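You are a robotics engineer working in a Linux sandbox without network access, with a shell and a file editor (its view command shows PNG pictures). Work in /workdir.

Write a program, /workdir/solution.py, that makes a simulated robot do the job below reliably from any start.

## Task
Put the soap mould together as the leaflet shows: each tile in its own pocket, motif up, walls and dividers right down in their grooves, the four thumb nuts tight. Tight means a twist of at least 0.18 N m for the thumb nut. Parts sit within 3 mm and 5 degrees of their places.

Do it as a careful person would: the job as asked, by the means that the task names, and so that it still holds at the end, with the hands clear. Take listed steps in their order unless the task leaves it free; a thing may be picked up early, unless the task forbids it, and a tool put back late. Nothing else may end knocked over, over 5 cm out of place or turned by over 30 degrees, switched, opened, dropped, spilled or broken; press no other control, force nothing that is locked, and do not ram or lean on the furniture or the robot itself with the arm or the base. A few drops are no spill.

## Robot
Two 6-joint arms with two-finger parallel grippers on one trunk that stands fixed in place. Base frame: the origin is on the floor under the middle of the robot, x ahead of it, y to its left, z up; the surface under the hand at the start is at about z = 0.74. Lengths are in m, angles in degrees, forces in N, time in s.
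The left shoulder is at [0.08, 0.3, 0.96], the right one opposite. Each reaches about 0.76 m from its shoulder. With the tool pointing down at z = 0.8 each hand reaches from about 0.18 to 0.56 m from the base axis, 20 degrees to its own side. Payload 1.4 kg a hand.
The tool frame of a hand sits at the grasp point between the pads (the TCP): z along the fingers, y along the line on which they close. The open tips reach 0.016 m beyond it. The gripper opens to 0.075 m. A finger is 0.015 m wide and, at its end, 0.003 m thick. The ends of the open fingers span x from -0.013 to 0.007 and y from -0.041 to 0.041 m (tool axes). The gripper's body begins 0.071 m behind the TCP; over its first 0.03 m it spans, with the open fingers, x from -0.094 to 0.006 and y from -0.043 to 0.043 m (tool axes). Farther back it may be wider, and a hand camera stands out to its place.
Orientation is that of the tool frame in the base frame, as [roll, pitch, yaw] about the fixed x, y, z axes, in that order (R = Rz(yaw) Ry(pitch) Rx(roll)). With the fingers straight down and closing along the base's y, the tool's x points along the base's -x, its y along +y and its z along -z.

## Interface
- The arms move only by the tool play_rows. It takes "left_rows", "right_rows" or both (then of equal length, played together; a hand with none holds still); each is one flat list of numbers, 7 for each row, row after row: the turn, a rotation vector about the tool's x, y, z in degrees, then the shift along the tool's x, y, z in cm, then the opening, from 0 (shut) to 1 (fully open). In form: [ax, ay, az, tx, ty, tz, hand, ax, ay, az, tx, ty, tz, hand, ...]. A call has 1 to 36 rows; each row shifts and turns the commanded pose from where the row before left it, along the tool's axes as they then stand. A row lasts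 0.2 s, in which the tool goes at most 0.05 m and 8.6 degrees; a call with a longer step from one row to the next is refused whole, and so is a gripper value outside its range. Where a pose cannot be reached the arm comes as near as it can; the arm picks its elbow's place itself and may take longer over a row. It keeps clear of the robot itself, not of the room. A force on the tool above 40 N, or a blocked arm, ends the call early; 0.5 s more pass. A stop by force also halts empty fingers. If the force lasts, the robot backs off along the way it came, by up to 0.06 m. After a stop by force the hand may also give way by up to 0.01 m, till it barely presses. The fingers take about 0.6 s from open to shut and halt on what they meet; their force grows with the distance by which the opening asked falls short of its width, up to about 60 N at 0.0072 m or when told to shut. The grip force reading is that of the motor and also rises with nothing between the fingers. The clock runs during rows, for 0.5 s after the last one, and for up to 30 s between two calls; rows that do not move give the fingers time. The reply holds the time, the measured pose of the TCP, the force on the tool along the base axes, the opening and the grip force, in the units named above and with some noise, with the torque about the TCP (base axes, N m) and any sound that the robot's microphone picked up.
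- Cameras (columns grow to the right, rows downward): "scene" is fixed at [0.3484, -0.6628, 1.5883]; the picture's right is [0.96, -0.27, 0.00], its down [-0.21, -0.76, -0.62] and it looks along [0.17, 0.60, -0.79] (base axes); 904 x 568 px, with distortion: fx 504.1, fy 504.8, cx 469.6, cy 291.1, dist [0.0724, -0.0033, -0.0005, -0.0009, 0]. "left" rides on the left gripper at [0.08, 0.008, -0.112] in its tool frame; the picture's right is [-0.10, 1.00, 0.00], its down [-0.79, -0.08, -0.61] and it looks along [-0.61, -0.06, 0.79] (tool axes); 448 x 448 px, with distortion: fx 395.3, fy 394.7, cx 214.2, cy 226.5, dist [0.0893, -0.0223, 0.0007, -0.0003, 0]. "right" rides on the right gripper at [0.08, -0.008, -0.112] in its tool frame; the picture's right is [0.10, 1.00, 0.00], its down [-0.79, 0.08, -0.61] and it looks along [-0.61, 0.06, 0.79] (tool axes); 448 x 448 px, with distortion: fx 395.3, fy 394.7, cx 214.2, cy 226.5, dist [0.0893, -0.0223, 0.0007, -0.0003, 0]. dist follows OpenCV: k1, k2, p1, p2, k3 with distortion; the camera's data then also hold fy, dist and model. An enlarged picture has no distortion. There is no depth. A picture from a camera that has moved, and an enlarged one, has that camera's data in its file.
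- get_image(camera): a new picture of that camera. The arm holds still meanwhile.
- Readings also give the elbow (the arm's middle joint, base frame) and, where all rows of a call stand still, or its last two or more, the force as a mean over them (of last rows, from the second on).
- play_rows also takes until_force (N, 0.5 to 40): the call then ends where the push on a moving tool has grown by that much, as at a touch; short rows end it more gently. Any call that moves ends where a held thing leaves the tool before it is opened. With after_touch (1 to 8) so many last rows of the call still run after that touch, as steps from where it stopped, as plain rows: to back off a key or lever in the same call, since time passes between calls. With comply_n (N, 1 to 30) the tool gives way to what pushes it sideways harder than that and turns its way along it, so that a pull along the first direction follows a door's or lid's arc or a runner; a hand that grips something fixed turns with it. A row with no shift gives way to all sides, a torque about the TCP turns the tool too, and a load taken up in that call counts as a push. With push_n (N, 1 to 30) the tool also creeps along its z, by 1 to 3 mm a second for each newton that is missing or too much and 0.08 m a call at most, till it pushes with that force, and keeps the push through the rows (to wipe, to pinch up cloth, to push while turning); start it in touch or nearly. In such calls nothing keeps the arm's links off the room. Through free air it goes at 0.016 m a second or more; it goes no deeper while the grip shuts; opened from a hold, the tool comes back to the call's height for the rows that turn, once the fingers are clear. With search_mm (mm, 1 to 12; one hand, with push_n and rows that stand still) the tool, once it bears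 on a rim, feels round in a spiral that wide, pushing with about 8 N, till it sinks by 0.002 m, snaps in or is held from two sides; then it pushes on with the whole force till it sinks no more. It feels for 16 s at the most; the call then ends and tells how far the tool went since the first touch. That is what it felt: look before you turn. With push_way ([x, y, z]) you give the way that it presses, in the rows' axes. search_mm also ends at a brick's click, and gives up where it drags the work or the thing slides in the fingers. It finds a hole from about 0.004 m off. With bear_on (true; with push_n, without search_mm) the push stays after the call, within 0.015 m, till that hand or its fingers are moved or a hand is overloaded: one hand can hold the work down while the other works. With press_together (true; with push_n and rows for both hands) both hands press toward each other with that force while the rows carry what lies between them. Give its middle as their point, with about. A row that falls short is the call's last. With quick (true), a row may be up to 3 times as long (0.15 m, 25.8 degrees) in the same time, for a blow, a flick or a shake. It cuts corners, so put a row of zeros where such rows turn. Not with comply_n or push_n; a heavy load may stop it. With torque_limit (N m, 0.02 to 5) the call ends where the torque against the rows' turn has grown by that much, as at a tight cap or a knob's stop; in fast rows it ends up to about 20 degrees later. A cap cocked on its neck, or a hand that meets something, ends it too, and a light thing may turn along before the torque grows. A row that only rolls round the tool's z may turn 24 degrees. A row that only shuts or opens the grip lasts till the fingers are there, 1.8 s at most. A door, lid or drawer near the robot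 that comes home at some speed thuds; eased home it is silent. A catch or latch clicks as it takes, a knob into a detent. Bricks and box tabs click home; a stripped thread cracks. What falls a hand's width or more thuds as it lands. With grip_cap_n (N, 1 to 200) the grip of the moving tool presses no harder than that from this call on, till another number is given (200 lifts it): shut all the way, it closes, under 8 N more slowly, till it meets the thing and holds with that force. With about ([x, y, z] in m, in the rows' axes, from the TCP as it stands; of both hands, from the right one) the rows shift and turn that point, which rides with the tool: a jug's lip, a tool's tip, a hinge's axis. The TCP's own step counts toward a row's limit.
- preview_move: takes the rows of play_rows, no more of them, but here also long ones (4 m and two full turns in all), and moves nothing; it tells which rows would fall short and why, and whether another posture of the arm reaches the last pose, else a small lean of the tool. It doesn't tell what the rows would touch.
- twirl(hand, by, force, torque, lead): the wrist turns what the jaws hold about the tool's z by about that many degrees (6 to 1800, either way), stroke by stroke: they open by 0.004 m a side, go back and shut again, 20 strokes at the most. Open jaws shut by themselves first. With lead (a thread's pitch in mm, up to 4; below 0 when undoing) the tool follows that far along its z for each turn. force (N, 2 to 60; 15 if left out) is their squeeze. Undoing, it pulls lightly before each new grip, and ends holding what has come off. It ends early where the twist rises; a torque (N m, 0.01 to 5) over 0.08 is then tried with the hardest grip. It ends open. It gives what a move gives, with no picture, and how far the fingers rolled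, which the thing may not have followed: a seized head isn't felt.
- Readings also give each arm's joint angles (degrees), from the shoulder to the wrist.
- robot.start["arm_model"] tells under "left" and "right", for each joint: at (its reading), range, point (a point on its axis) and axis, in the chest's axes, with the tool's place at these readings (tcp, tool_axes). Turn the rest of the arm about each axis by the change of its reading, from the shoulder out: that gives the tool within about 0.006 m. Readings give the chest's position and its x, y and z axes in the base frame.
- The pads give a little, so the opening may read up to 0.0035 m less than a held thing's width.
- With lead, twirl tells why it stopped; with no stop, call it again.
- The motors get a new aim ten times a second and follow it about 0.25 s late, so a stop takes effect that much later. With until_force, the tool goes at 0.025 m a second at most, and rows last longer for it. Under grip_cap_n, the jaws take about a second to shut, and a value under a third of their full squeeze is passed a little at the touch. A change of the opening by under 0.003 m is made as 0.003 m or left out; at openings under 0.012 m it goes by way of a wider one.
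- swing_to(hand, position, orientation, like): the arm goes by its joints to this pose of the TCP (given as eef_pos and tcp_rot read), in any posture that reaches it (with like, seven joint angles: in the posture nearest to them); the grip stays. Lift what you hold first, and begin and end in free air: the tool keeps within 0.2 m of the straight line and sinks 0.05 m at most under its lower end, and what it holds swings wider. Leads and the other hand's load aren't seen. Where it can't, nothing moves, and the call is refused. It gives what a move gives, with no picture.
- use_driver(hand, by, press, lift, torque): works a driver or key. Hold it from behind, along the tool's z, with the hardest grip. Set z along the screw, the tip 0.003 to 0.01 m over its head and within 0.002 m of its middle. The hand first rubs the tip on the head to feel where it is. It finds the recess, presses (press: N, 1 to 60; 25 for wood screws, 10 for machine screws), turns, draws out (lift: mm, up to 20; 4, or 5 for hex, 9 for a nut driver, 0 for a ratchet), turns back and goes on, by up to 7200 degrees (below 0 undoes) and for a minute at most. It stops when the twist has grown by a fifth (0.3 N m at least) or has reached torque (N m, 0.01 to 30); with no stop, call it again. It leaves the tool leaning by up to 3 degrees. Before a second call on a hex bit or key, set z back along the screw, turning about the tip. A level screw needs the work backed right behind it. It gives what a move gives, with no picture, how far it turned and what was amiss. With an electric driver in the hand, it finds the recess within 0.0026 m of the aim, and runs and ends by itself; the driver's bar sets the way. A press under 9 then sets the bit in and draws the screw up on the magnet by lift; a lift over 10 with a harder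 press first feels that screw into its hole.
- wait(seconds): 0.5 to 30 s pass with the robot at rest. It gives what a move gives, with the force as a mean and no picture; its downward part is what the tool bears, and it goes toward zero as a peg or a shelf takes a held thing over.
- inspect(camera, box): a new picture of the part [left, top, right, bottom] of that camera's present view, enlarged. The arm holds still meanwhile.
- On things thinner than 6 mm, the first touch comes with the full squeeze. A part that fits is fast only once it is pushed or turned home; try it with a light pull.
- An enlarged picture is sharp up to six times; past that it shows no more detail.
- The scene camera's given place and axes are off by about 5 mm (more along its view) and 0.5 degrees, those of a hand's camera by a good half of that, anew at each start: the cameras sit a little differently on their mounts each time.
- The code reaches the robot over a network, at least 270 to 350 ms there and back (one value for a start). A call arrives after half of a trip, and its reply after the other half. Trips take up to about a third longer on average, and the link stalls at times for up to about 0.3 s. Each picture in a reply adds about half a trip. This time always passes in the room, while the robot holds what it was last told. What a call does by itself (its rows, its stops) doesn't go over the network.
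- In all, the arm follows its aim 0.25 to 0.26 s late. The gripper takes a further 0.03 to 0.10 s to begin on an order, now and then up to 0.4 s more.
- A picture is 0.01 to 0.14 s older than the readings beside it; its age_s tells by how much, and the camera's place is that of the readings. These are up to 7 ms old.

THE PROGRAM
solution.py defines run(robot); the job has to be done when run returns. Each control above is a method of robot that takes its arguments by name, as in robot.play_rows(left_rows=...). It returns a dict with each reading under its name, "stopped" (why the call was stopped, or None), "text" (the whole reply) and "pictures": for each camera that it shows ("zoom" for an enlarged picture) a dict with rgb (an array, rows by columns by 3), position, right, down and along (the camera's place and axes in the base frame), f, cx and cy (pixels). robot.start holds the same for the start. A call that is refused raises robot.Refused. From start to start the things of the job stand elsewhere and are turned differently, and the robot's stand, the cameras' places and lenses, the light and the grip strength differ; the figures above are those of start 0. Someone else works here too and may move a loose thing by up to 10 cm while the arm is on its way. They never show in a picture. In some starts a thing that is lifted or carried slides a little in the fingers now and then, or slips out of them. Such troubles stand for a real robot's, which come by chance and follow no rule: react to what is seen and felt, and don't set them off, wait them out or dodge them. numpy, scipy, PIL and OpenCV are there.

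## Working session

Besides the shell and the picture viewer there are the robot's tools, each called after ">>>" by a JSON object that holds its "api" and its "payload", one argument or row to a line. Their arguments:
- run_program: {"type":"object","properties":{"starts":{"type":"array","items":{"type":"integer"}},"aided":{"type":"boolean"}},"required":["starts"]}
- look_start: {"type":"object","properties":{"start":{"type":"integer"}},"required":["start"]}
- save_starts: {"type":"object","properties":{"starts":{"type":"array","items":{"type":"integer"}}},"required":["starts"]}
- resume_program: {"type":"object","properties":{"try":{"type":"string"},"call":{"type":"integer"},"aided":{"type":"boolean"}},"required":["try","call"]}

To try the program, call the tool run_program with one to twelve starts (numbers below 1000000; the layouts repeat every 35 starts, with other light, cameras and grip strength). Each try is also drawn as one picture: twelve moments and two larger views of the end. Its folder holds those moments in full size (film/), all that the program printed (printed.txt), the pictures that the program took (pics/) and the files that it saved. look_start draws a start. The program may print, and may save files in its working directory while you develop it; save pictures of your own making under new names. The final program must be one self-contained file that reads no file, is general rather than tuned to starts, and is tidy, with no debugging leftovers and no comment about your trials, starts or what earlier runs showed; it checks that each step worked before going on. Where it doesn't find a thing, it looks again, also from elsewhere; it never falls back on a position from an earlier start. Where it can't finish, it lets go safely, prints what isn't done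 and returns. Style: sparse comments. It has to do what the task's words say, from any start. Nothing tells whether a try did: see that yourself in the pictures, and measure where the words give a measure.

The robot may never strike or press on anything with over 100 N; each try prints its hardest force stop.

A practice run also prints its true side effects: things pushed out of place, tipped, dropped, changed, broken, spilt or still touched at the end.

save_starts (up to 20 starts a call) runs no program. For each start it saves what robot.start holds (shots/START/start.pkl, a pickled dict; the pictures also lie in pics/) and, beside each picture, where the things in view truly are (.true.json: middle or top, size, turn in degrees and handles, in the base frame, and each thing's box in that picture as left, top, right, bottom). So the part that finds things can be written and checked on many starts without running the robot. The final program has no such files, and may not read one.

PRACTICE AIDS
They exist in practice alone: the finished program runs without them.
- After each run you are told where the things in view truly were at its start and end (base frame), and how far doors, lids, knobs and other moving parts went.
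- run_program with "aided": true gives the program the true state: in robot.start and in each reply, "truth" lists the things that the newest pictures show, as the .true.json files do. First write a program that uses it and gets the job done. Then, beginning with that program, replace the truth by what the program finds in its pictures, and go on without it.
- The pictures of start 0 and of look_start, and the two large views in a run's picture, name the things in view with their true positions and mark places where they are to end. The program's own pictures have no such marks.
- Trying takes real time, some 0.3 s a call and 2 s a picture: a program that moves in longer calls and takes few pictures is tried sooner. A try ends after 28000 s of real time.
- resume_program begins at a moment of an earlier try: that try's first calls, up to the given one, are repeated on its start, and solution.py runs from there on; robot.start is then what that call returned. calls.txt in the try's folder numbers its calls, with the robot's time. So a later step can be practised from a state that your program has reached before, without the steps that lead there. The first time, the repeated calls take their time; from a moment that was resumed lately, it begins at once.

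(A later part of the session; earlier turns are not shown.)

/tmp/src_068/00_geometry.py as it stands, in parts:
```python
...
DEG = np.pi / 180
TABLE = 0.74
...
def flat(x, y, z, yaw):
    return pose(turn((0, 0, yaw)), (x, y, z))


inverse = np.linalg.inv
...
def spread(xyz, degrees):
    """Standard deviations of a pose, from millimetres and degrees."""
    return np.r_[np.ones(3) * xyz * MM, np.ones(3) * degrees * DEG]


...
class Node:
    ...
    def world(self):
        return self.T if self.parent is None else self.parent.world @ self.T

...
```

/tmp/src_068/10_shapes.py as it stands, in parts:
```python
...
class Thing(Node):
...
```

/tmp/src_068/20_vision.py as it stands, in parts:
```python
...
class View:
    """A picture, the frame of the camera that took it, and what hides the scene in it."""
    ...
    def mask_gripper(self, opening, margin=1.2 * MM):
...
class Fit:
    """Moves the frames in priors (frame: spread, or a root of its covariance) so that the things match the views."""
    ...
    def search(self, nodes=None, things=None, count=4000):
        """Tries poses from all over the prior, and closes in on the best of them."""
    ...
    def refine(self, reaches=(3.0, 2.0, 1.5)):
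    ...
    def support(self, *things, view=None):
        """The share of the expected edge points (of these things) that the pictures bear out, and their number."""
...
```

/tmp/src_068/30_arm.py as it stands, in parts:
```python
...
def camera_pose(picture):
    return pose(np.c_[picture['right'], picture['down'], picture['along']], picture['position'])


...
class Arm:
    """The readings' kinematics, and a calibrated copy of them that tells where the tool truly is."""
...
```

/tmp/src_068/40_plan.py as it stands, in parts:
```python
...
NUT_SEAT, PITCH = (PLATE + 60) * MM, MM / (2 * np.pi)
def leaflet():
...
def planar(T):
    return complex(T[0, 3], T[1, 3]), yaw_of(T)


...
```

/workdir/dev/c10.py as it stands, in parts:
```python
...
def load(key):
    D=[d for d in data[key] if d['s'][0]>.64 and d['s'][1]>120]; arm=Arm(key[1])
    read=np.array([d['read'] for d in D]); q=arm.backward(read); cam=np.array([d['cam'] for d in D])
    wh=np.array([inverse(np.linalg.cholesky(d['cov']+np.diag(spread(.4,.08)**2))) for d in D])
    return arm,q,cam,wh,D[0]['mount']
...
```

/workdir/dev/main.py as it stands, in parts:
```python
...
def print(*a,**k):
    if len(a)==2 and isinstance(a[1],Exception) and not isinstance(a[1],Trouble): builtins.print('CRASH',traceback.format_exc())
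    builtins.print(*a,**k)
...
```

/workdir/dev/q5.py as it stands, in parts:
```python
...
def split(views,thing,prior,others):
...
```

>>> {"api": "run_program", "payload": {
  "starts": [260,261,262,263,264,265,266,267,268,269]
}}

```text
start 260: the program ran to its end; ended at 2056 s after 1070 calls; force stops 0; side effects: none; picture: runs/068_start260/film.png
truly, at the start (base frame, m): mould base middle [0.5, -0.027, 0.786], turned -177.0 degrees; pink motif tile middle [0.489, -0.376, 0.747], turned -126.0 degrees; yellow motif tile middle [0.311, -0.525, 0.747], turned 166.0 degrees; teal motif tile middle [0.521, -0.194, 0.747], turned -149.0 degrees; purple motif tile middle [0.336, -0.206, 0.747], turned -102.0 degrees; orange motif tile middle [0.484, -0.473, 0.747], turned -106.0 degrees; blue motif tile middle [0.362, -0.413, 0.747], turned -167.0 degrees; long wall middle [0.286, 0.304, 0.765], turned -83.0 degrees; end wall middle [0.497, 0.317, 0.765], turned 87.0 degrees; cross divider middle [0.593, 0.289, 0.771], turned -85.0 degrees; clamp bar middle [0.68, -0.34, 0.745], turned -90.0 degrees; long wall middle [0.343, 0.262, 0.765], turned 94.0 degrees; end wall middle [0.446, 0.218, 0.765], turned -86.0 degrees; cross divider middle [0.632, 0.292, 0.771], turned -85.0 degrees; clamp bar middle [0.587, -0.366, 0.745], turned 77.0 degrees; long divider middle [0.553, 0.285, 0.771], turned -85.0 degrees
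truly, at the end (base frame, m): mould base middle [0.426, -0.017, 0.786], turned 178.0 degrees; pink motif tile middle [0.482, -0.057, 0.762], turned -2.0 degrees; teal motif tile middle [0.368, -0.053, 0.762], turned -2.0 degrees; purple motif tile middle [0.485, 0.019, 0.762], turned -2.0 degrees; orange motif tile middle [0.428, 0.022, 0.762], turned -2.0 degrees; blue motif tile middle [0.371, 0.024, 0.762], turned -2.0 degrees; long wall middle [0.43, 0.067, 0.785], turned 178.0 degrees; end wall middle [0.337, -0.014, 0.785], turned -92.0 degrees; cross divider middle [0.455, -0.018, 0.785], turned -92.0 degrees; clamp bar middle [0.531, -0.022, 0.815], turned 87.0 degrees; long wall middle [0.423, -0.1, 0.785], turned -2.0 degrees; end wall middle [0.516, -0.02, 0.785], turned 88.0 degrees; cross divider middle [0.398, -0.016, 0.785], turned -92.0 degrees; clamp bar middle [0.323, -0.012, 0.815], turned 88.0 degrees; long divider middle [0.427, -0.018, 0.785], turned -2.0 degrees; thumb nut middle [0.533, 0.063, 0.827], turned -139.0 degrees
The mould is put together.

start 261: the program ran to its end; ended at 3158 s after 1593 calls; force stops 0; side effects: none; picture: runs/068_start261/film.png
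truly, at the start (base frame, m): mould base middle [0.483, -0.148, 0.786], turned -180.0 degrees; pink motif tile middle [0.428, -0.458, 0.747], turned 44.0 degrees; yellow motif tile middle [0.335, -0.615, 0.747], turned -32.0 degrees; teal motif tile middle [0.398, -0.373, 0.747], turned -95.0 degrees; purple motif tile middle [0.291, -0.326, 0.747], turned 5.0 degrees; orange motif tile middle [0.468, -0.613, 0.747], turned 101.0 degrees; blue motif tile middle [0.311, -0.485, 0.747], turned -121.0 degrees; long wall middle [0.271, 0.211, 0.765], turned -90.0 degrees; end wall middle [0.317, 0.143, 0.765], turned 87.0 degrees; cross divider middle [0.542, 0.203, 0.771], turned -84.0 degrees; clamp bar middle [0.67, -0.429, 0.745], turned -69.0 degrees; long wall middle [0.357, 0.201, 0.765], turned 91.0 degrees; end wall middle [0.419, 0.091, 0.765], turned -93.0 degrees; cross divider middle [0.582, 0.207, 0.771], turned -84.0 degrees; clamp bar middle [0.549, -0.448, 0.745], turned 108.0 degrees; long divider middle [0.502, 0.199, 0.771], turned -84.0 degrees
truly, at the end (base frame, m): mould base middle [0.41, -0.046, 0.786], turned -175.0 degrees; pink motif tile middle [0.47, -0.08, 0.762], turned -175.0 degrees; yellow motif tile middle [0.414, -0.084, 0.762], turned -175.0 degrees; teal motif tile middle [0.356, -0.09, 0.762], turned 5.0 degrees; purple motif tile middle [0.464, -0.003, 0.762], turned -175.0 degrees; orange motif tile middle [0.407, -0.008, 0.762], turned -175.0 degrees; blue motif tile middle [0.35, -0.013, 0.762], turned 4.0 degrees; long wall middle [0.417, -0.13, 0.785], turned 5.0 degrees; end wall middle [0.321, -0.053, 0.785], turned -85.0 degrees; cross divider middle [0.439, -0.044, 0.785], turned -86.0 degrees; clamp bar middle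 [0.515, -0.038, 0.815], turned 95.0 degrees; long wall middle [0.404, 0.037, 0.785], turned -176.0 degrees; end wall middle [0.5, -0.04, 0.785], turned 95.0 degrees; cross divider middle [0.382, -0.048, 0.785], turned -86.0 degrees; clamp bar middle [0.307, -0.054, 0.815], turned -85.0 degrees; long divider middle [0.411, -0.046, 0.785], turned 4.0 degrees
Trouble: the end wall is not where it should be
Trouble: the end wall is not where it should be
Trouble: the end wall is not where it should be
Trouble: the bar slipped out of the fingers
Trouble: the nut is not where it should be
Trouble: the nut is not where it should be
Trouble: the nut is not where it should be
Trouble: the nut is not where it was
Trouble: the nut is not where it should be
Trouble: the nut is not where it should be
Trouble: the nut is not where it should be
The mould is put together.

start 262: the program ran to its end; ended at 1897 s after 1014 calls; force stops 0; side effects: none; picture: runs/068_start262/film.png
truly, at the start (base frame, m): mould base middle [0.57, -0.024, 0.786], turned 93.0 degrees; pink motif tile middle [0.572, -0.249, 0.747], turned -88.0 degrees; yellow motif tile middle [0.356, -0.437, 0.747], turned -77.0 degrees; teal motif tile middle [0.484, -0.236, 0.747], turned -92.0 degrees; purple motif tile middle [0.369, -0.17, 0.747], turned 26.0 degrees; orange motif tile middle [0.477, -0.349, 0.747], turned -100.0 degrees; blue motif tile middle [0.371, -0.343, 0.747], turned -116.0 degrees; long wall middle [0.325, 0.345, 0.765], turned -75.0 degrees; end wall middle [0.449, 0.235, 0.765], turned 90.0 degrees; cross divider middle [0.601, 0.228, 0.771], turned -84.0 degrees; clamp bar middle [0.574, -0.417, 0.745], turned -85.0 degrees; long wall middle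 [0.39, 0.27, 0.765], turned 90.0 degrees; end wall middle [0.514, 0.247, 0.765], turned -87.0 degrees; cross divider middle [0.641, 0.232, 0.771], turned -84.0 degrees; clamp bar middle [0.719, -0.314, 0.745], turned 44.0 degrees; long divider middle [0.561, 0.223, 0.771], turned -84.0 degrees
truly, at the end (base frame, m): mould base middle [0.422, -0.012, 0.786], turned 99.0 degrees; pink motif tile middle [0.392, -0.075, 0.762], turned -81.0 degrees; yellow motif tile middle [0.384, -0.019, 0.762], turned -81.0 degrees; teal motif tile middle [0.374, 0.038, 0.762], turned -81.0 degrees; purple motif tile middle [0.468, -0.062, 0.762], turned 99.0 degrees; orange motif tile middle [0.46, -0.007, 0.762], turned -81.0 degrees; blue motif tile middle [0.45, 0.05, 0.762], turned -81.0 degrees; long wall middle [0.504, 0.0, 0.785], turned 99.0 degrees; end wall middle [0.408, 0.075, 0.785], turned -171.0 degrees; cross divider middle [0.427, -0.041, 0.785], turned 9.0 degrees; clamp bar middle [0.439, -0.115, 0.815], turned 9.0 degrees; long wall middle [0.339, -0.026, 0.785], turned -81.0 degrees; end wall middle [0.436, -0.1, 0.785], turned 9.0 degrees; cross divider middle [0.418, 0.015, 0.785], turned 9.0 degrees; clamp bar middle [0.404, 0.09, 0.815], turned 9.0 degrees; long divider middle [0.422, -0.012, 0.785], turned -81.0 degrees
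Trouble: the nut slipped out of the fingers
The mould is put together.

start 263: the program ran to its end; ended at 2073 s after 1076 calls; force stops 0; side effects: none; picture: runs/068_start263/film.png
truly, at the start (base frame, m): mould base middle [0.541, 0.032, 0.786], turned -88.0 degrees; pink motif tile middle [0.663, -0.319, 0.747], turned -179.0 degrees; yellow motif tile middle [0.387, -0.42, 0.747], turned -126.0 degrees; purple motif tile middle [0.424, -0.177, 0.747], turned -107.0 degrees; orange motif tile middle [0.518, -0.363, 0.747], turned -70.0 degrees; blue motif tile middle [0.407, -0.28, 0.747], turned -136.0 degrees; long wall middle [0.383, 0.374, 0.765], turned 89.0 degrees; end wall middle [0.484, 0.307, 0.765], turned 92.0 degrees; cross divider middle [0.642, 0.367, 0.771], turned -78.0 degrees; clamp bar middle [0.545, -0.468, 0.745], turned -170.0 degrees; long wall middle [0.435, 0.366, 0.765], turned 88.0 degrees; end wall middle [0.545, 0.31, 0.765], turned -86.0 degrees; cross divider middle [0.681, 0.375, 0.771], turned -78.0 degrees; clamp bar middle [0.723, -0.027, 0.745], turned -68.0 degrees; long divider middle [0.603, 0.359, 0.771], turned -78.0 degrees; thumb nut middle [0.371, 0.136, 0.747], turned 121.0 degrees
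truly, at the end (base frame, m): mould base middle [0.453, 0.039, 0.786], turned -92.0 degrees; pink motif tile middle [0.494, 0.094, 0.762], turned -92.0 degrees; yellow motif tile middle [0.492, 0.037, 0.762], turned -92.0 degrees; teal motif tile middle [0.489, -0.02, 0.762], turned -92.0 degrees; purple motif tile middle [0.416, 0.098, 0.762], turned -92.0 degrees; orange motif tile middle [0.414, 0.041, 0.762], turned -92.0 degrees; blue motif tile middle [0.412, -0.017, 0.762], turned -92.0 degrees; long wall middle [0.369, 0.042, 0.785], turned -92.0 degrees; end wall middle [0.449, -0.05, 0.785], turned -2.0 degrees; cross divider middle [0.452, 0.01, 0.785], turned -2.0 degrees; clamp bar middle [0.448, -0.064, 0.815], turned 178.0 degrees; long wall middle [0.537, 0.036, 0.785], turned 88.0 degrees; end wall middle [0.457, 0.128, 0.785], turned 178.0 degrees; cross divider middle [0.455, 0.067, 0.785], turned -2.0 degrees; clamp bar middle [0.457, 0.143, 0.815], turned -3.0 degrees; long divider middle [0.453, 0.039, 0.785], turned -93.0 degrees
Trouble: the teal slipped out of the fingers
Trouble: the base is not where it should be
The mould is put together.

start 264: the program ran to its end; ended at 1357 s after 704 calls; force stops 0; side effects: none; picture: runs/068_start264/film.png
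truly, at the start (base frame, m): mould base middle [0.688, -0.014, 0.786], turned 94.0 degrees; pink motif tile middle [0.564, -0.371, 0.747], turned -91.0 degrees; yellow motif tile middle [0.406, -0.466, 0.747], turned 58.0 degrees; teal motif tile middle [0.56, -0.248, 0.747], turned -47.0 degrees; purple motif tile middle [0.409, -0.23, 0.747], turned 90.0 degrees; orange motif tile middle [0.636, -0.499, 0.747], turned 19.0 degrees; blue motif tile middle [0.465, -0.379, 0.747], turned -95.0 degrees; long wall middle [0.379, 0.347, 0.765], turned 81.0 degrees; end wall middle [0.497, 0.22, 0.765], turned 96.0 degrees; cross divider middle [0.634, 0.262, 0.771], turned -72.0 degrees; clamp bar middle [0.485, -0.058, 0.745], turned 104.0 degrees; long wall middle [0.446, 0.255, 0.765], turned 87.0 degrees; end wall middle [0.539, 0.264, 0.765], turned -89.0 degrees; cross divider middle [0.672, 0.274, 0.771], turned -72.0 degrees; clamp bar middle [0.778, -0.38, 0.745], turned -127.0 degrees; long divider middle [0.596, 0.249, 0.771], turned -72.0 degrees
truly, at the end (base frame, m): mould base middle [0.445, -0.017, 0.786], turned 90.0 degrees; pink motif tile middle [0.406, -0.075, 0.762], turned -90.0 degrees; yellow motif tile middle [0.407, -0.017, 0.762], turned 90.0 degrees; teal motif tile middle [0.406, 0.04, 0.762], turned -89.0 degrees; purple motif tile middle [0.484, -0.074, 0.762], turned 90.0 degrees; orange motif tile middle [0.483, -0.017, 0.762], turned 90.0 degrees; blue motif tile middle [0.483, 0.04, 0.762], turned -90.0 degrees; long wall middle [0.362, -0.018, 0.785], turned -90.0 degrees; end wall middle [0.446, -0.107, 0.785], turned 1.0 degrees; cross divider middle [0.447, -0.046, 0.785], turned 0.0 degrees; clamp bar middle [0.445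, -0.121, 0.815], turned 0.0 degrees; long wall middle [0.529, -0.017, 0.785], turned 90.0 degrees; end wall middle [0.445, 0.071, 0.785], turned -180.0 degrees; cross divider middle [0.446, 0.011, 0.785], turned 0.0 degrees; clamp bar middle [0.445, 0.088, 0.815], turned -180.0 degrees; long divider middle [0.446, -0.017, 0.785], turned -90.0 degrees
Trouble: stopped in row 20 (right hand): the held thing left the tool; the commanded pose is now the measured one
Trouble: the rack is not where it was
Trouble: the bar is not where it was
Trouble: the bar does not sit right
Trouble: no hand can bring the bar to its place
Trouble: no hand can bring the bar to its place
Trouble: no hand can bring the bar to its place
Trouble: no hand can bring the bar to its place
Trouble: no hand can bring the bar to its place
Trouble: no hand can bring the bar to its place
Trouble: no hand can bring the bar to its place
Trouble: no hand can bring the bar to its place
Not done: bar is not in its place; nut is not in its place; nut is not in its place; nut is not in its place; nut is not in its place

start 265: the program ran to its end; ended at 1980 s after 1046 calls; force stops 0; side effects: none; picture: runs/068_start265/film.png
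truly, at the start (base frame, m): mould base middle [0.569, 0.03, 0.786], turned -95.0 degrees; pink motif tile middle [0.494, -0.315, 0.747], turned -164.0 degrees; yellow motif tile middle [0.373, -0.408, 0.747], turned -32.0 degrees; teal motif tile middle [0.507, -0.173, 0.747], turned -69.0 degrees; purple motif tile middle [0.402, -0.172, 0.747], turned -80.0 degrees; orange motif tile middle [0.512, -0.459, 0.747], turned -133.0 degrees; blue motif tile middle [0.407, -0.315, 0.747], turned -85.0 degrees; long wall middle [0.389, 0.329, 0.765], turned -83.0 degrees; end wall middle [0.487, 0.349, 0.765], turned 93.0 degrees; cross divider middle [0.639, 0.273, 0.771], turned -105.0 degrees; clamp bar middle [0.654, -0.232, 0.745], turned -93.0 degrees; long wall middle [0.448, 0.341, 0.765], turned 92.0 degrees; end wall middle [0.527, 0.35, 0.765], turned -93.0 degrees; cross divider middle [0.678, 0.263, 0.771], turned -105.0 degrees; clamp bar middle [0.718, -0.2, 0.745], turned -89.0 degrees; long divider middle [0.601, 0.283, 0.771], turned -105.0 degrees
truly, at the end (base frame, m): mould base middle [0.445, 0.013, 0.786], turned -90.0 degrees; pink motif tile middle [0.484, 0.071, 0.762], turned -90.0 degrees; yellow motif tile middle [0.484, 0.013, 0.762], turned -90.0 degrees; teal motif tile middle [0.483, -0.044, 0.762], turned -90.0 degrees; purple motif tile middle [0.406, 0.07, 0.762], turned -90.0 degrees; orange motif tile middle [0.406, 0.013, 0.762], turned -90.0 degrees; blue motif tile middle [0.407, -0.044, 0.762], turned -90.0 degrees; long wall middle [0.529, 0.013, 0.785], turned 90.0 degrees; end wall middle [0.445, -0.076, 0.785], turned 0.0 degrees; cross divider middle [0.446, 0.041, 0.785], turned 180.0 degrees; clamp bar middle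 [0.444, -0.091, 0.815], turned 180.0 degrees; long wall middle [0.361, 0.013, 0.785], turned -90.0 degrees; end wall middle [0.445, 0.102, 0.785], turned -180.0 degrees; cross divider middle [0.446, -0.016, 0.785], turned -180.0 degrees; clamp bar middle [0.445, 0.118, 0.815], turned 1.0 degrees; long divider middle [0.446, 0.013, 0.785], turned 90.0 degrees
Trouble: the bar is not where it was
Trouble: the right arm cannot reach there
The mould is put together.

start 266: the program ran to its end; ended at 2091 s after 1096 calls; force stops 0; side effects: none; picture: runs/068_start266/film.png
truly, at the start (base frame, m): mould base middle [0.54, 0.039, 0.786], turned -91.0 degrees; pink motif tile middle [0.525, -0.299, 0.747], turned -115.0 degrees; yellow motif tile middle [0.408, -0.365, 0.747], turned -67.0 degrees; teal motif tile middle [0.562, -0.208, 0.747], turned 97.0 degrees; purple motif tile middle [0.432, -0.197, 0.747], turned -100.0 degrees; orange motif tile middle [0.562, -0.411, 0.747], turned 45.0 degrees; blue motif tile middle [0.419, -0.279, 0.747], turned -97.0 degrees; long wall middle [0.402, 0.328, 0.765], turned -90.0 degrees; end wall middle [0.497, 0.335, 0.765], turned 96.0 degrees; cross divider middle [0.646, 0.339, 0.771], turned -94.0 degrees; clamp bar middle [0.745, 0.075, 0.745], turned -111.0 degrees; long wall middle [0.447, 0.344, 0.765], turned 94.0 degrees; end wall middle [0.546, 0.294, 0.765], turned -91.0 degrees; cross divider middle [0.686, 0.336, 0.771], turned -94.0 degrees; clamp bar middle [0.707, -0.218, 0.745], turned 39.0 degrees; long divider middle [0.607, 0.342, 0.771], turned -94.0 degrees
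truly, at the end (base frame, m): mould base middle [0.45, 0.045, 0.786], turned -95.0 degrees; pink motif tile middle [0.493, 0.098, 0.762], turned -96.0 degrees; yellow motif tile middle [0.488, 0.042, 0.762], turned -96.0 degrees; teal motif tile middle [0.482, -0.015, 0.762], turned 85.0 degrees; purple motif tile middle [0.416, 0.106, 0.762], turned -95.0 degrees; orange motif tile middle [0.411, 0.049, 0.762], turned 85.0 degrees; blue motif tile middle [0.405, -0.008, 0.762], turned -95.0 degrees; long wall middle [0.366, 0.052, 0.785], turned -95.0 degrees; end wall middle [0.458, 0.133, 0.785], turned 174.0 degrees; cross divider middle [0.447, 0.016, 0.785], turned -6.0 degrees; clamp bar middle [0.459, 0.148, 0.815], turned 175.0 degrees; long wall middle [0.533, 0.037, 0.785], turned 85.0 degrees; end wall middle [0.44, -0.044, 0.785], turned -6.0 degrees; cross divider middle [0.452, 0.073, 0.785], turned -5.0 degrees; clamp bar middle [0.44, -0.058, 0.815], turned -5.0 degrees; long divider middle [0.45, 0.045, 0.785], turned -96.0 degrees
Trouble: the nut slipped out of the fingers
Trouble: the purple does not sit right
Trouble: the right arm cannot reach there
The mould is put together.

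start 267: the program ran to its end; ended at 1914 s after 977 calls; force stops 0; side effects: none; picture: runs/068_start267/film.png
truly, at the start (base frame, m): mould base middle [0.506, 0.093, 0.786], turned -105.0 degrees; pink motif tile middle [0.433, -0.232, 0.747], turned -173.0 degrees; yellow motif tile middle [0.29, -0.414, 0.747], turned -84.0 degrees; teal motif tile middle [0.416, -0.121, 0.747], turned -100.0 degrees; purple motif tile middle [0.297, -0.17, 0.747], turned -69.0 degrees; orange motif tile middle [0.422, -0.351, 0.747], turned -155.0 degrees; blue motif tile middle [0.297, -0.326, 0.747], turned 125.0 degrees; long wall middle [0.281, 0.377, 0.765], turned -101.0 degrees; end wall middle [0.402, 0.395, 0.765], turned 86.0 degrees; cross divider middle [0.53, 0.371, 0.771], turned -88.0 degrees; clamp bar middle [0.517, -0.257, 0.745], turned -94.0 degrees; long wall middle [0.345, 0.386, 0.765], turned 91.0 degrees; end wall middle [0.436, 0.362, 0.765], turned -91.0 degrees; cross divider middle [0.57, 0.372, 0.771], turned -88.0 degrees; clamp bar middle [0.644, -0.25, 0.745], turned -75.0 degrees; long divider middle [0.49, 0.369, 0.771], turned -88.0 degrees
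truly, at the end (base frame, m): mould base middle [0.422, 0.01, 0.786], turned -90.0 degrees; pink motif tile middle [0.461, 0.067, 0.762], turned -90.0 degrees; yellow motif tile middle [0.461, 0.009, 0.762], turned -90.0 degrees; teal motif tile middle [0.461, -0.048, 0.762], turned -90.0 degrees; purple motif tile middle [0.384, 0.067, 0.762], turned -90.0 degrees; orange motif tile middle [0.384, 0.009, 0.762], turned -90.0 degrees; blue motif tile middle [0.383, -0.047, 0.762], turned 90.0 degrees; long wall middle [0.339, 0.01, 0.785], turned -90.0 degrees; end wall middle [0.423, -0.08, 0.785], turned 0.0 degrees; cross divider middle [0.423, 0.037, 0.785], turned 180.0 degrees; clamp bar middle [0.423, -0.094, 0.815], turned 180.0 degrees; long wall middle [0.506, 0.009, 0.785], turned 90.0 degrees; end wall middle [0.423, 0.098, 0.785], turned 180.0 degrees; cross divider middle [0.423, -0.02, 0.785], turned 180.0 degrees; clamp bar middle [0.423, 0.114, 0.815], turned 180.0 degrees; long divider middle [0.423, 0.009, 0.785], turned 90.0 degrees
Trouble: the bar is not where it was
Trouble: the bar does not sit right
The mould is put together.

start 268: the program ran to its end; ended at 1941 s after 1008 calls; force stops 0; side effects: none; picture: runs/068_start268/film.png
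truly, at the start (base frame, m): mould base middle [0.454, -0.108, 0.786], turned 94.0 degrees; pink motif tile middle [0.433, -0.422, 0.747], turned -73.0 degrees; yellow motif tile middle [0.25, -0.58, 0.747], turned -139.0 degrees; teal motif tile middle [0.346, -0.321, 0.747], turned -72.0 degrees; purple motif tile middle [0.25, -0.357, 0.747], turned -105.0 degrees; orange motif tile middle [0.381, -0.515, 0.747], turned -171.0 degrees; blue motif tile middle [0.289, -0.464, 0.747], turned -70.0 degrees; long wall middle [0.23, 0.172, 0.765], turned -86.0 degrees; end wall middle [0.341, 0.154, 0.765], turned 92.0 degrees; cross divider middle [0.495, 0.193, 0.771], turned -120.0 degrees; clamp bar middle [0.615, -0.347, 0.745], turned 0.0 degrees; long wall middle [0.291, 0.207, 0.765], turned 96.0 degrees; end wall middle [0.383, 0.144, 0.765], turned -90.0 degrees; cross divider middle [0.53, 0.173, 0.771], turned -120.0 degrees; clamp bar middle [0.693, -0.471, 0.745], turned -137.0 degrees; long divider middle [0.461, 0.213, 0.771], turned -120.0 degrees
truly, at the end (base frame, m): mould base middle [0.401, -0.083, 0.786], turned 86.0 degrees; pink motif tile middle [0.358, -0.137, 0.762], turned -94.0 degrees; yellow motif tile middle [0.362, -0.081, 0.762], turned -94.0 degrees; teal motif tile middle [0.366, -0.023, 0.762], turned -94.0 degrees; orange motif tile middle [0.439, -0.086, 0.762], turned -94.0 degrees; blue motif tile middle [0.443, -0.029, 0.762], turned -94.0 degrees; long wall middle [0.318, -0.077, 0.785], turned -94.0 degrees; end wall middle [0.407, 0.006, 0.785], turned 176.0 degrees; cross divider middle [0.399, -0.112, 0.785], turned 176.0 degrees; clamp bar middle [0.409, 0.02, 0.815], turned -4.0 degrees; long wall middle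 [0.484, -0.089, 0.785], turned 86.0 degrees; end wall middle [0.394, -0.172, 0.785], turned -4.0 degrees; cross divider middle [0.403, -0.055, 0.785], turned 176.0 degrees; clamp bar middle [0.394, -0.187, 0.815], turned 176.0 degrees; long divider middle [0.401, -0.084, 0.785], turned 86.0 degrees; thumb nut middle [0.476, -0.193, 0.827], turned -34.0 degrees
Trouble: the yellow does not sit right
The mould is put together.

start 269: the program ran to its end; ended at 1828 s after 937 calls; force stops 0; side effects: none; picture: runs/068_start269/film.png
truly, at the start (base frame, m): mould base middle [0.411, 0.028, 0.786], turned -79.0 degrees; pink motif tile middle [0.367, -0.293, 0.747], turned -78.0 degrees; yellow motif tile middle [0.246, -0.431, 0.747], turned 57.0 degrees; teal motif tile middle [0.376, -0.21, 0.747], turned 103.0 degrees; purple motif tile middle [0.269, -0.195, 0.747], turned 116.0 degrees; orange motif tile middle [0.406, -0.485, 0.747], turned -80.0 degrees; blue motif tile middle [0.263, -0.307, 0.747], turned -101.0 degrees; long wall middle [0.23, 0.346, 0.765], turned -90.0 degrees; end wall middle [0.341, 0.325, 0.765], turned 79.0 degrees; cross divider middle [0.501, 0.289, 0.771], turned -118.0 degrees; clamp bar middle [0.503, -0.26, 0.745], turned -82.0 degrees; long wall middle [0.291, 0.318, 0.765], turned 92.0 degrees; end wall middle [0.389, 0.344, 0.765], turned -87.0 degrees; cross divider middle [0.537, 0.27, 0.771], turned -118.0 degrees; clamp bar middle [0.592, -0.073, 0.745], turned -97.0 degrees; long divider middle [0.466, 0.307, 0.771], turned -118.0 degrees
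truly, at the end (base frame, m): mould base middle [0.413, 0.028, 0.786], turned -79.0 degrees; pink motif tile middle [0.439, 0.092, 0.762], turned -79.0 degrees; yellow motif tile middle [0.45, 0.035, 0.762], turned 101.0 degrees; teal motif tile middle [0.461, -0.021, 0.762], turned 101.0 degrees; purple motif tile middle [0.363, 0.077, 0.762], turned 101.0 degrees; orange motif tile middle [0.375, 0.021, 0.762], turned -79.0 degrees; blue motif tile middle [0.385, -0.035, 0.762], turned -79.0 degrees; long wall middle [0.494, 0.044, 0.785], turned 101.0 degrees; end wall middle [0.429, -0.06, 0.785], turned 11.0 degrees; cross divider middle [0.406, 0.056, 0.785], turned -169.0 degrees; clamp bar middle [0.432, -0.073, 0.815], turned -169.0 degrees; long wall middle [0.33, 0.013, 0.785], turned -79.0 degrees; end wall middle [0.395, 0.115, 0.785], turned -169.0 degrees; cross divider middle [0.418, 0.0, 0.785], turned -169.0 degrees; clamp bar middle [0.393, 0.13, 0.815], turned -169.0 degrees; long divider middle [0.412, 0.028, 0.785], turned 101.0 degrees
Trouble: the left arm cannot reach there
The mould is put together.
```

```bash
cd /workdir && cp solution.py /tmp/solution_068.py && ls runs/068_start261 runs/068_start261/film && cat > /tmp/v068.py <<'EOF'
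import numpy as np
D={260:((.426,-.017,178),dict(pink=(.482,-.057),teal=(.368,-.053),purple=(.485,.019),orange=(.428,.022),blue=(.371,.024),b1=(.531,-.022),b2=(.323,-.012))),
261:((.41,-.046,-175),dict(pink=(.47,-.08),yellow=(.414,-.084),teal=(.356,-.09),purple=(.464,-.003),orange=(.407,-.008),blue=(.35,-.013),b1=(.515,-.038),b2=(.307,-.054))),
262:((.422,-.012,99),dict(pink=(.392,-.075),yellow=(.384,-.019),teal=(.374,.038),purple=(.468,-.062),orange=(.46,-.007),blue=(.45,.05),b1=(.439,-.115),b2=(.404,.09))),
263:((.453,.039,-92),dict(pink=(.494,.094),yellow=(.492,.037),teal=(.489,-.02),purple=(.416,.098),orange=(.414,.041),blue=(.412,-.017),b1=(.448,-.064),b2=(.457,.143))),
265:((.445,.013,-90),dict(pink=(.484,.071),yellow=(.484,.013),teal=(.483,-.044),purple=(.406,.07),orange=(.406,.013),blue=(.407,-.044),b1=(.444,-.091),b2=(.445,.118))),
266:((.45,.045,-95),dict(pink=(.493,.098),yellow=(.488,.042),teal=(.482,-.015),purple=(.416,.106),orange=(.411,.049),blue=(.405,-.008),b1=(.459,.148),b2=(.44,-.058))),
267:((.422,.01,-90),dict(pink=(.461,.067),yellow=(.461,.009),teal=(.461,-.048),purple=(.384,.067),orange=(.384,.009),blue=(.383,-.047),b1=(.423,-.094),b2=(.423,.114))),
268:((.401,-.083,86),dict(pink=(.358,-.137),yellow=(.362,-.081),teal=(.366,-.023),orange=(.439,-.086),blue=(.443,-.029),b1=(.409,.02),b2=(.394,-.187))),
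269:((.413,.028,-79),dict(pink=(.439,.092),yellow=(.45,.035),teal=(.461,-.021),purple=(.363,.077),orange=(.375,.021),blue=(.385,-.035),b1=(.432,-.073),b2=(.393,.13)))}
for k,((x,y,a),p) in D.items():
    print(k,' '.join('%s(%.0f,%.0f)'%(n,(z:=(complex(*v)-complex(x,y))*np.exp(-1j*np.radians(a))*1e3).real,z.imag) for n,v in p.items()))
EOF
python /tmp/v068.py
```

```text
runs/068_start261:
calls.txt
film
film.png
pics
printed.txt
solution.py

runs/068_start261/film:
00_0s.png
01_59s.png
02_172s.png
03_276s.png
04_439s.png
05_845s.png
06_1049s.png
07_1438s.png
08_1769s.png
09_2179s.png
10_2984s.png
11_3158s.png
260 pink(-57,38) teal(57,38) purple(-58,-38) orange(-1,-39) blue(56,-39) b1(-105,1) b2(103,-1)
261 pink(-57,39) yellow(-1,38) teal(58,39) purple(-58,-38) orange(-0,-38) blue(57,-38) b1(-105,1) b2(103,-1)
262 pink(-58,39) yellow(-1,39) teal(57,40) purple(-57,-38) orange(-1,-38) blue(57,-37) b1(-104,-1) b2(104,2)
263 pink(-56,39) yellow(1,39) teal(58,38) purple(-58,-39) orange(-1,-39) blue(57,-39) b1(103,-1) b2(-104,0)
265 pink(-58,39) yellow(0,39) teal(57,38) purple(-57,-39) orange(-0,-39) blue(57,-38) b1(104,-1) b2(-105,0)
266 pink(-57,38) yellow(-0,38) teal(57,37) purple(-58,-39) orange(-1,-39) blue(57,-40) b1(-103,-0) b2(103,-1)
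267 pink(-57,39) yellow(1,39) teal(58,39) purple(-57,-38) orange(1,-38) blue(57,-39) b1(104,1) b2(-104,1)
268 pink(-57,39) yellow(-1,39) teal(57,39) orange(-0,-38) blue(57,-38) b1(103,-1) b2(-104,-0)
269 pink(-58,38) yellow(0,38) teal(57,38) purple(-58,-40) orange(-0,-39) blue(56,-40) b1(103,-1) b2(-104,-0)
```

```bash
cd /workdir && cat > /tmp/c068.py <<'EOF'
import numpy as np,cv2,glob,json
B={260:(.426,-.017),261:(.41,-.046),262:(.422,-.012),263:(.453,.039),264:(.445,-.017),265:(.445,.013),266:(.45,.045),267:(.422,.01),268:(.401,-.083),269:(.413,.028)}
out=[]
for k,(x,y) in B.items():
    d=f'runs/068_start{k}'; im=cv2.imread(sorted(glob.glob(d+'/film/*.png'))[-1]); f=cv2.imread(d+'/film.png'); print(k,im.shape,f.shape,len(glob.glob(d+'/pics/*.png')))
EOF
python /tmp/c068.py
```

```text
260 (400, 640, 3) (1000, 1280, 3) 395
261 (400, 640, 3) (1000, 1280, 3) 622
262 (400, 640, 3) (1000, 1280, 3) 378
263 (400, 640, 3) (1000, 1280, 3) 377
264 (400, 640, 3) (1000, 1280, 3) 295
265 (400, 640, 3) (1000, 1280, 3) 380
266 (400, 640, 3) (1000, 1280, 3) 410
267 (400, 640, 3) (1000, 1280, 3) 355
268 (400, 640, 3) (1000, 1280, 3) 363
269 (400, 640, 3) (1000, 1280, 3) 343
```

View /workdir/runs/068_start261/film.png

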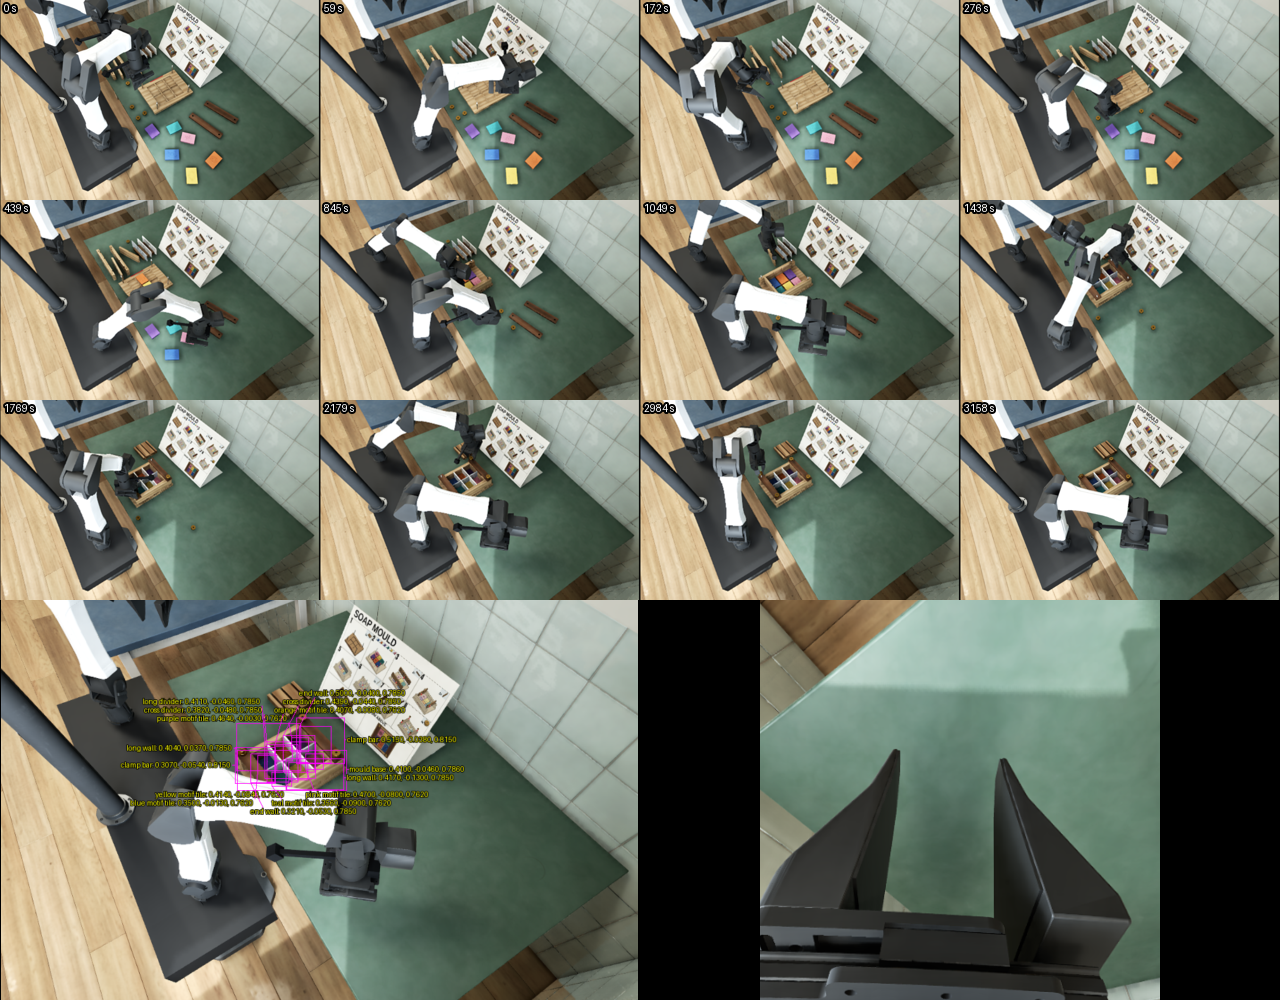

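```bash
cd /workdir && cat > /tmp/n068.py <<'EOF'
import numpy as np,cv2,glob,json,sys
B={260:(.426,-.017,178),261:(.41,-.046,-175),262:(.422,-.012,99),263:(.453,.039,-92),265:(.445,.013,-90),266:(.45,.045,-95),267:(.422,.01,-90),268:(.401,-.083,86),269:(.413,.028,-79)}
cols=[]
for k,(x,y,a) in B.items():
    d=f'runs/068_start{k}'; studs=[complex(x,y)+complex(u,v)*np.exp(1j*np.radians(a)) for u in (-.104,.104) for v in (-.084,.084)]
    last={};cnt=[0]*4
    for f in sorted(glob.glob(d+'/pics/*_left.json')+glob.glob(d+'/pics/*_right.json'),key=lambda f:int(f.split('/')[-1].split('_')[0])):
        p=json.load(open(f)); s=1 if 'left' in f.split('/')[-1] else -1
        C=np.c_[p['right'],p['down'],p['along']]; M=np.array([[-.1*s,1,0],[-.79,-.08*s,-.61],[-.61,-.06*s,.79]]).T
        tcp=np.array(p['position'])-C@M.T@np.array([.08,.008*s,-.112])
        for i,z in enumerate(studs):
            if abs(complex(*tcp[:2])-z)<.035 and tcp[2]<.875: last[i]=f; cnt[i]+=1
    col=[]
    for i in range(4):
        im=cv2.imread(last[i][:-4]+'png')[190:350,135:295].copy() if i in last else np.zeros((160,160,3),np.uint8)
        cv2.putText(im,f'{k}',(2,12),0,.45,(0,255,255),1); col.append(im)
    cols.append(np.vstack(col)); print(k,cnt,[last.get(i,'/-').split('/')[-1] for i in range(4)])
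cv2.imwrite('pics/nuts068.png',np.hstack(cols))
EOF
python /tmp/n068.py
```

```text
260 [25, 20, 14, 13] ['1043_left.json', '822_right.json', '1124_left.json', '909_right.json']
261 [52, 17, 16, 14] ['1312_left.json', '939_right.json', '1656_right.json', '1018_right.json']
262 [15, 16, 16, 14] ['1067_right.json', '773_right.json', '975_left.json', '889_left.json']
263 [22, 17, 15, 22] ['1053_left.json', '844_left.json', '1132_right.json', '967_right.json']
265 [15, 21, 14, 20] ['904_left.json', '1021_left.json', '1103_right.json', '817_right.json']
266 [11, 18, 14, 19] ['1066_left.json', '871_left.json', '1153_right.json', '985_right.json']
267 [14, 15, 15, 22] ['854_left.json', '941_left.json', '1031_right.json', '770_right.json']
268 [16, 15, 22, 14] ['933_right.json', '754_right.json', '1061_left.json', '844_left.json']
269 [13, 15, 14, 23] ['903_left.json', '685_left.json', '991_right.json', '819_right.json']
```

View /workdir/pics/nuts068.png

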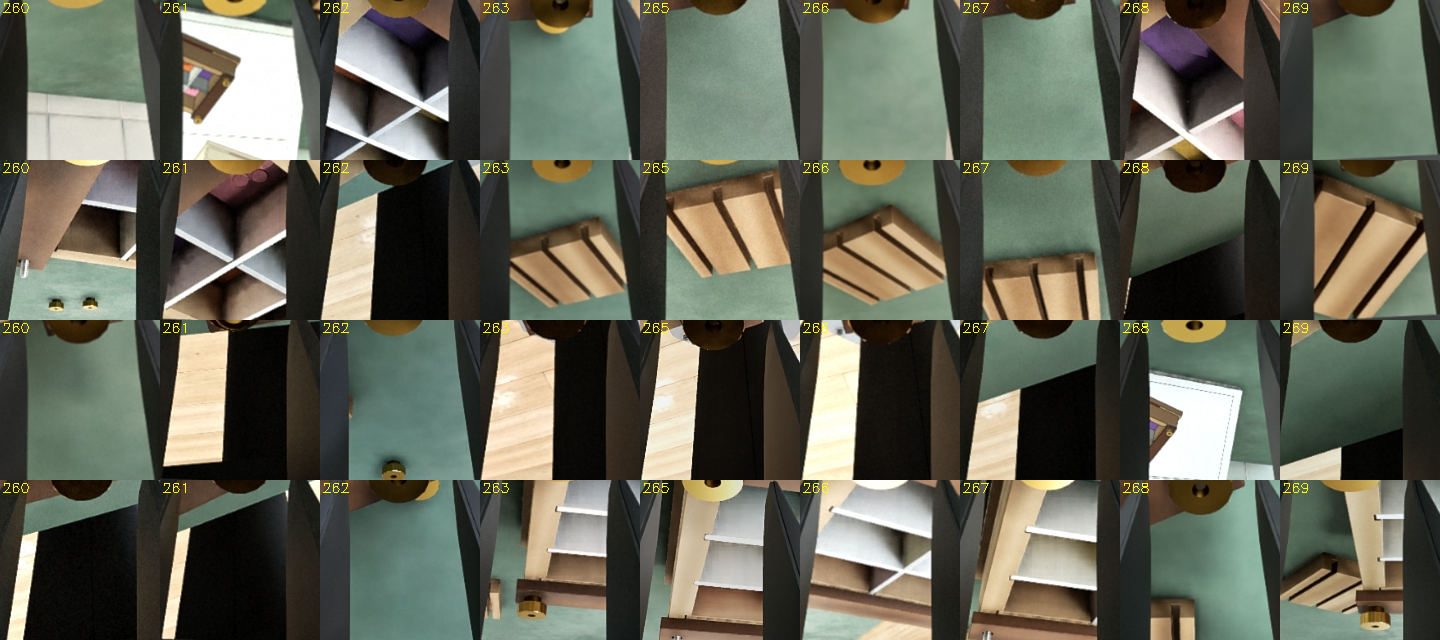

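```bash
cd /workdir/dev && grep -n "NUT_SEAT\b" ../src/*.py | head -3 && sed -n '/^def leaflet/,/^def nut_pose/p' ../src/40_plan.py && cat > q66.py <<'EOF'
from core import *
import glob,json
B={260:(.426,-.017,178),261:(.41,-.046,-175),262:(.422,-.012,99),263:(.453,.039,-92),265:(.445,.013,-90),266:(.45,.045,-95),267:(.422,.01,-90),268:(.401,-.083,86),269:(.413,.028,-79)}
cols=[]
for k,(x,y,a) in B.items():
    d=f'../runs/068_start{k}'; base=Thing('base',flat(x,y,TABLE,a*DEG)); slots=sum(leaflet(),[])
    parts=[Thing(s.kind,s.poses[0].copy(),s.name,parent=base) for s in slots]; nuts=[t for t in parts if t.kind=='nut']; rest=[t for t in parts if t.kind!='nut']
    last={}
    for f in sorted(glob.glob(d+'/pics/*_left.json')+glob.glob(d+'/pics/*_right.json'),key=lambda f:int(f.split('/')[-1].split('_')[0])):
        p=json.load(open(f)); arm=ARMS[f.endswith('right.json')] if 'ARMS' in globals() else (ARMS:=[Arm('left'),Arm('right')])[f.endswith('right.json')]
        T=camera_pose(p)@inverse(arm.camera.T)
        for i,n in enumerate(nuts):
            if abs(planar(T)[0]-planar(n.world)[0])<.035 and T[2,3]<.875: last[i]=f,p,arm,T
    col=[];zs=[]
    for i,n in enumerate(nuts):
        f,p,arm,T=last[i]; p['rgb']=cv2.imread(f[:-4]+'png')[...,::-1].copy(); best=(-1,)
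        for z0 in (0,.003,.006):
            arm.tool.T=T.copy(); arm.tool.T[:3,3]=n.world[:3,3]+(0,0,.0152)-T[:3,2]*.012; n.T[2,3]=NUT_SEAT+z0
            view=View(p,arm.camera).mask_gripper(.042)
            fit=Fit([view],[base,n]+rest,{arm.tool:spread(4,2),n:spread((0,0,2),0)},spacing=3)
            s=fit.search(count=20000).search(count=1000).refine().support()[0]
            best=max(best,(s,(n.T[2,3]-NUT_SEAT)*1e3))
        zs.append('%+.1f(%.2f)'%best[::-1]); im=p['rgb'][90:250,135:295,::-1].copy(); cv2.putText(im,f'{k}',(2,12),0,.45,(0,255,255),1); col.append(im)
    cols.append(np.vstack(col)); print(k,*zs,flush=True)
cv2.imwrite('../pics/nuts068b.png',np.hstack(cols))
EOF
time python q66.py
```

```text
../src/40_plan.py:398:NUT_SEAT, PITCH = (PLATE + 60) * MM, MM / (2 * np.pi)
../src/70_hands.py:244:            spinning = nut.T[2, 3] + (last - start) * PITCH > NUT_SEAT + 0.0004
../src/70_hands.py:263:            nut.T[2, 3] = NUT_SEAT if stopped else max(nut.T[2, 3] + (yaw - start) * PITCH, NUT_SEAT)
def leaflet():
    return [
        [Slot(colour, x, y, PLATE - POCKET_DEPTH, 90, -90) for colour, (x, y) in sorted(POCKETS.items(), key=lambda p: abs(p[1][0]))],
        [Slot('long wall', 0, y, PLATE, 180 * (y > 0)) for y in (83.5, -83.5)],
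        [Slot('end wall', x, 0, PLATE, np.sign(x) * 90) for x in (89, -89)],
        [Slot('long divider', 0, 0, PLATE, 0, 180)],
        [Slot('cross divider', x, 0, PLATE, 90, -90) for x in (28.5, -28.5)],
        [Slot('bar', x, 0, PLATE + 50, 90, -90) for x in (104, -104)],
        [Slot('nut', x, y, STUD_TOP - ENTRY['nut'] / MM, *range(0, 360, 20)) for x, y in STUDS],
    ]


def nut_pose(nut, yaw, tilt):
260 +1.2(0.77) +4.7(0.62) +0.3(0.75) +0.7(0.74)
261 +1.7(0.70) +0.5(0.62) +0.1(0.78) -4.2(0.64)
262 +2.3(0.71) +1.8(0.78) +1.6(0.71) +2.0(0.79)
263 +0.9(0.79) +0.2(0.70) -0.8(0.73) -2.2(0.63)
265 +0.2(0.76) +1.7(0.74) +1.8(0.69) -0.6(0.66)
266 +1.2(0.79) +0.4(0.73) +2.4(0.69) -2.1(0.66)
267 +0.8(0.72) +0.2(0.68) +0.4(0.82) -0.3(0.67)
268 +1.4(0.70) +0.5(0.72) +1.3(0.65) +0.9(0.79)
269 +1.7(0.78) -0.1(0.71) +3.4(0.65) -0.2(0.73)
real	0m42.204s
user	1m15.369s
sys	0m0.214s
```

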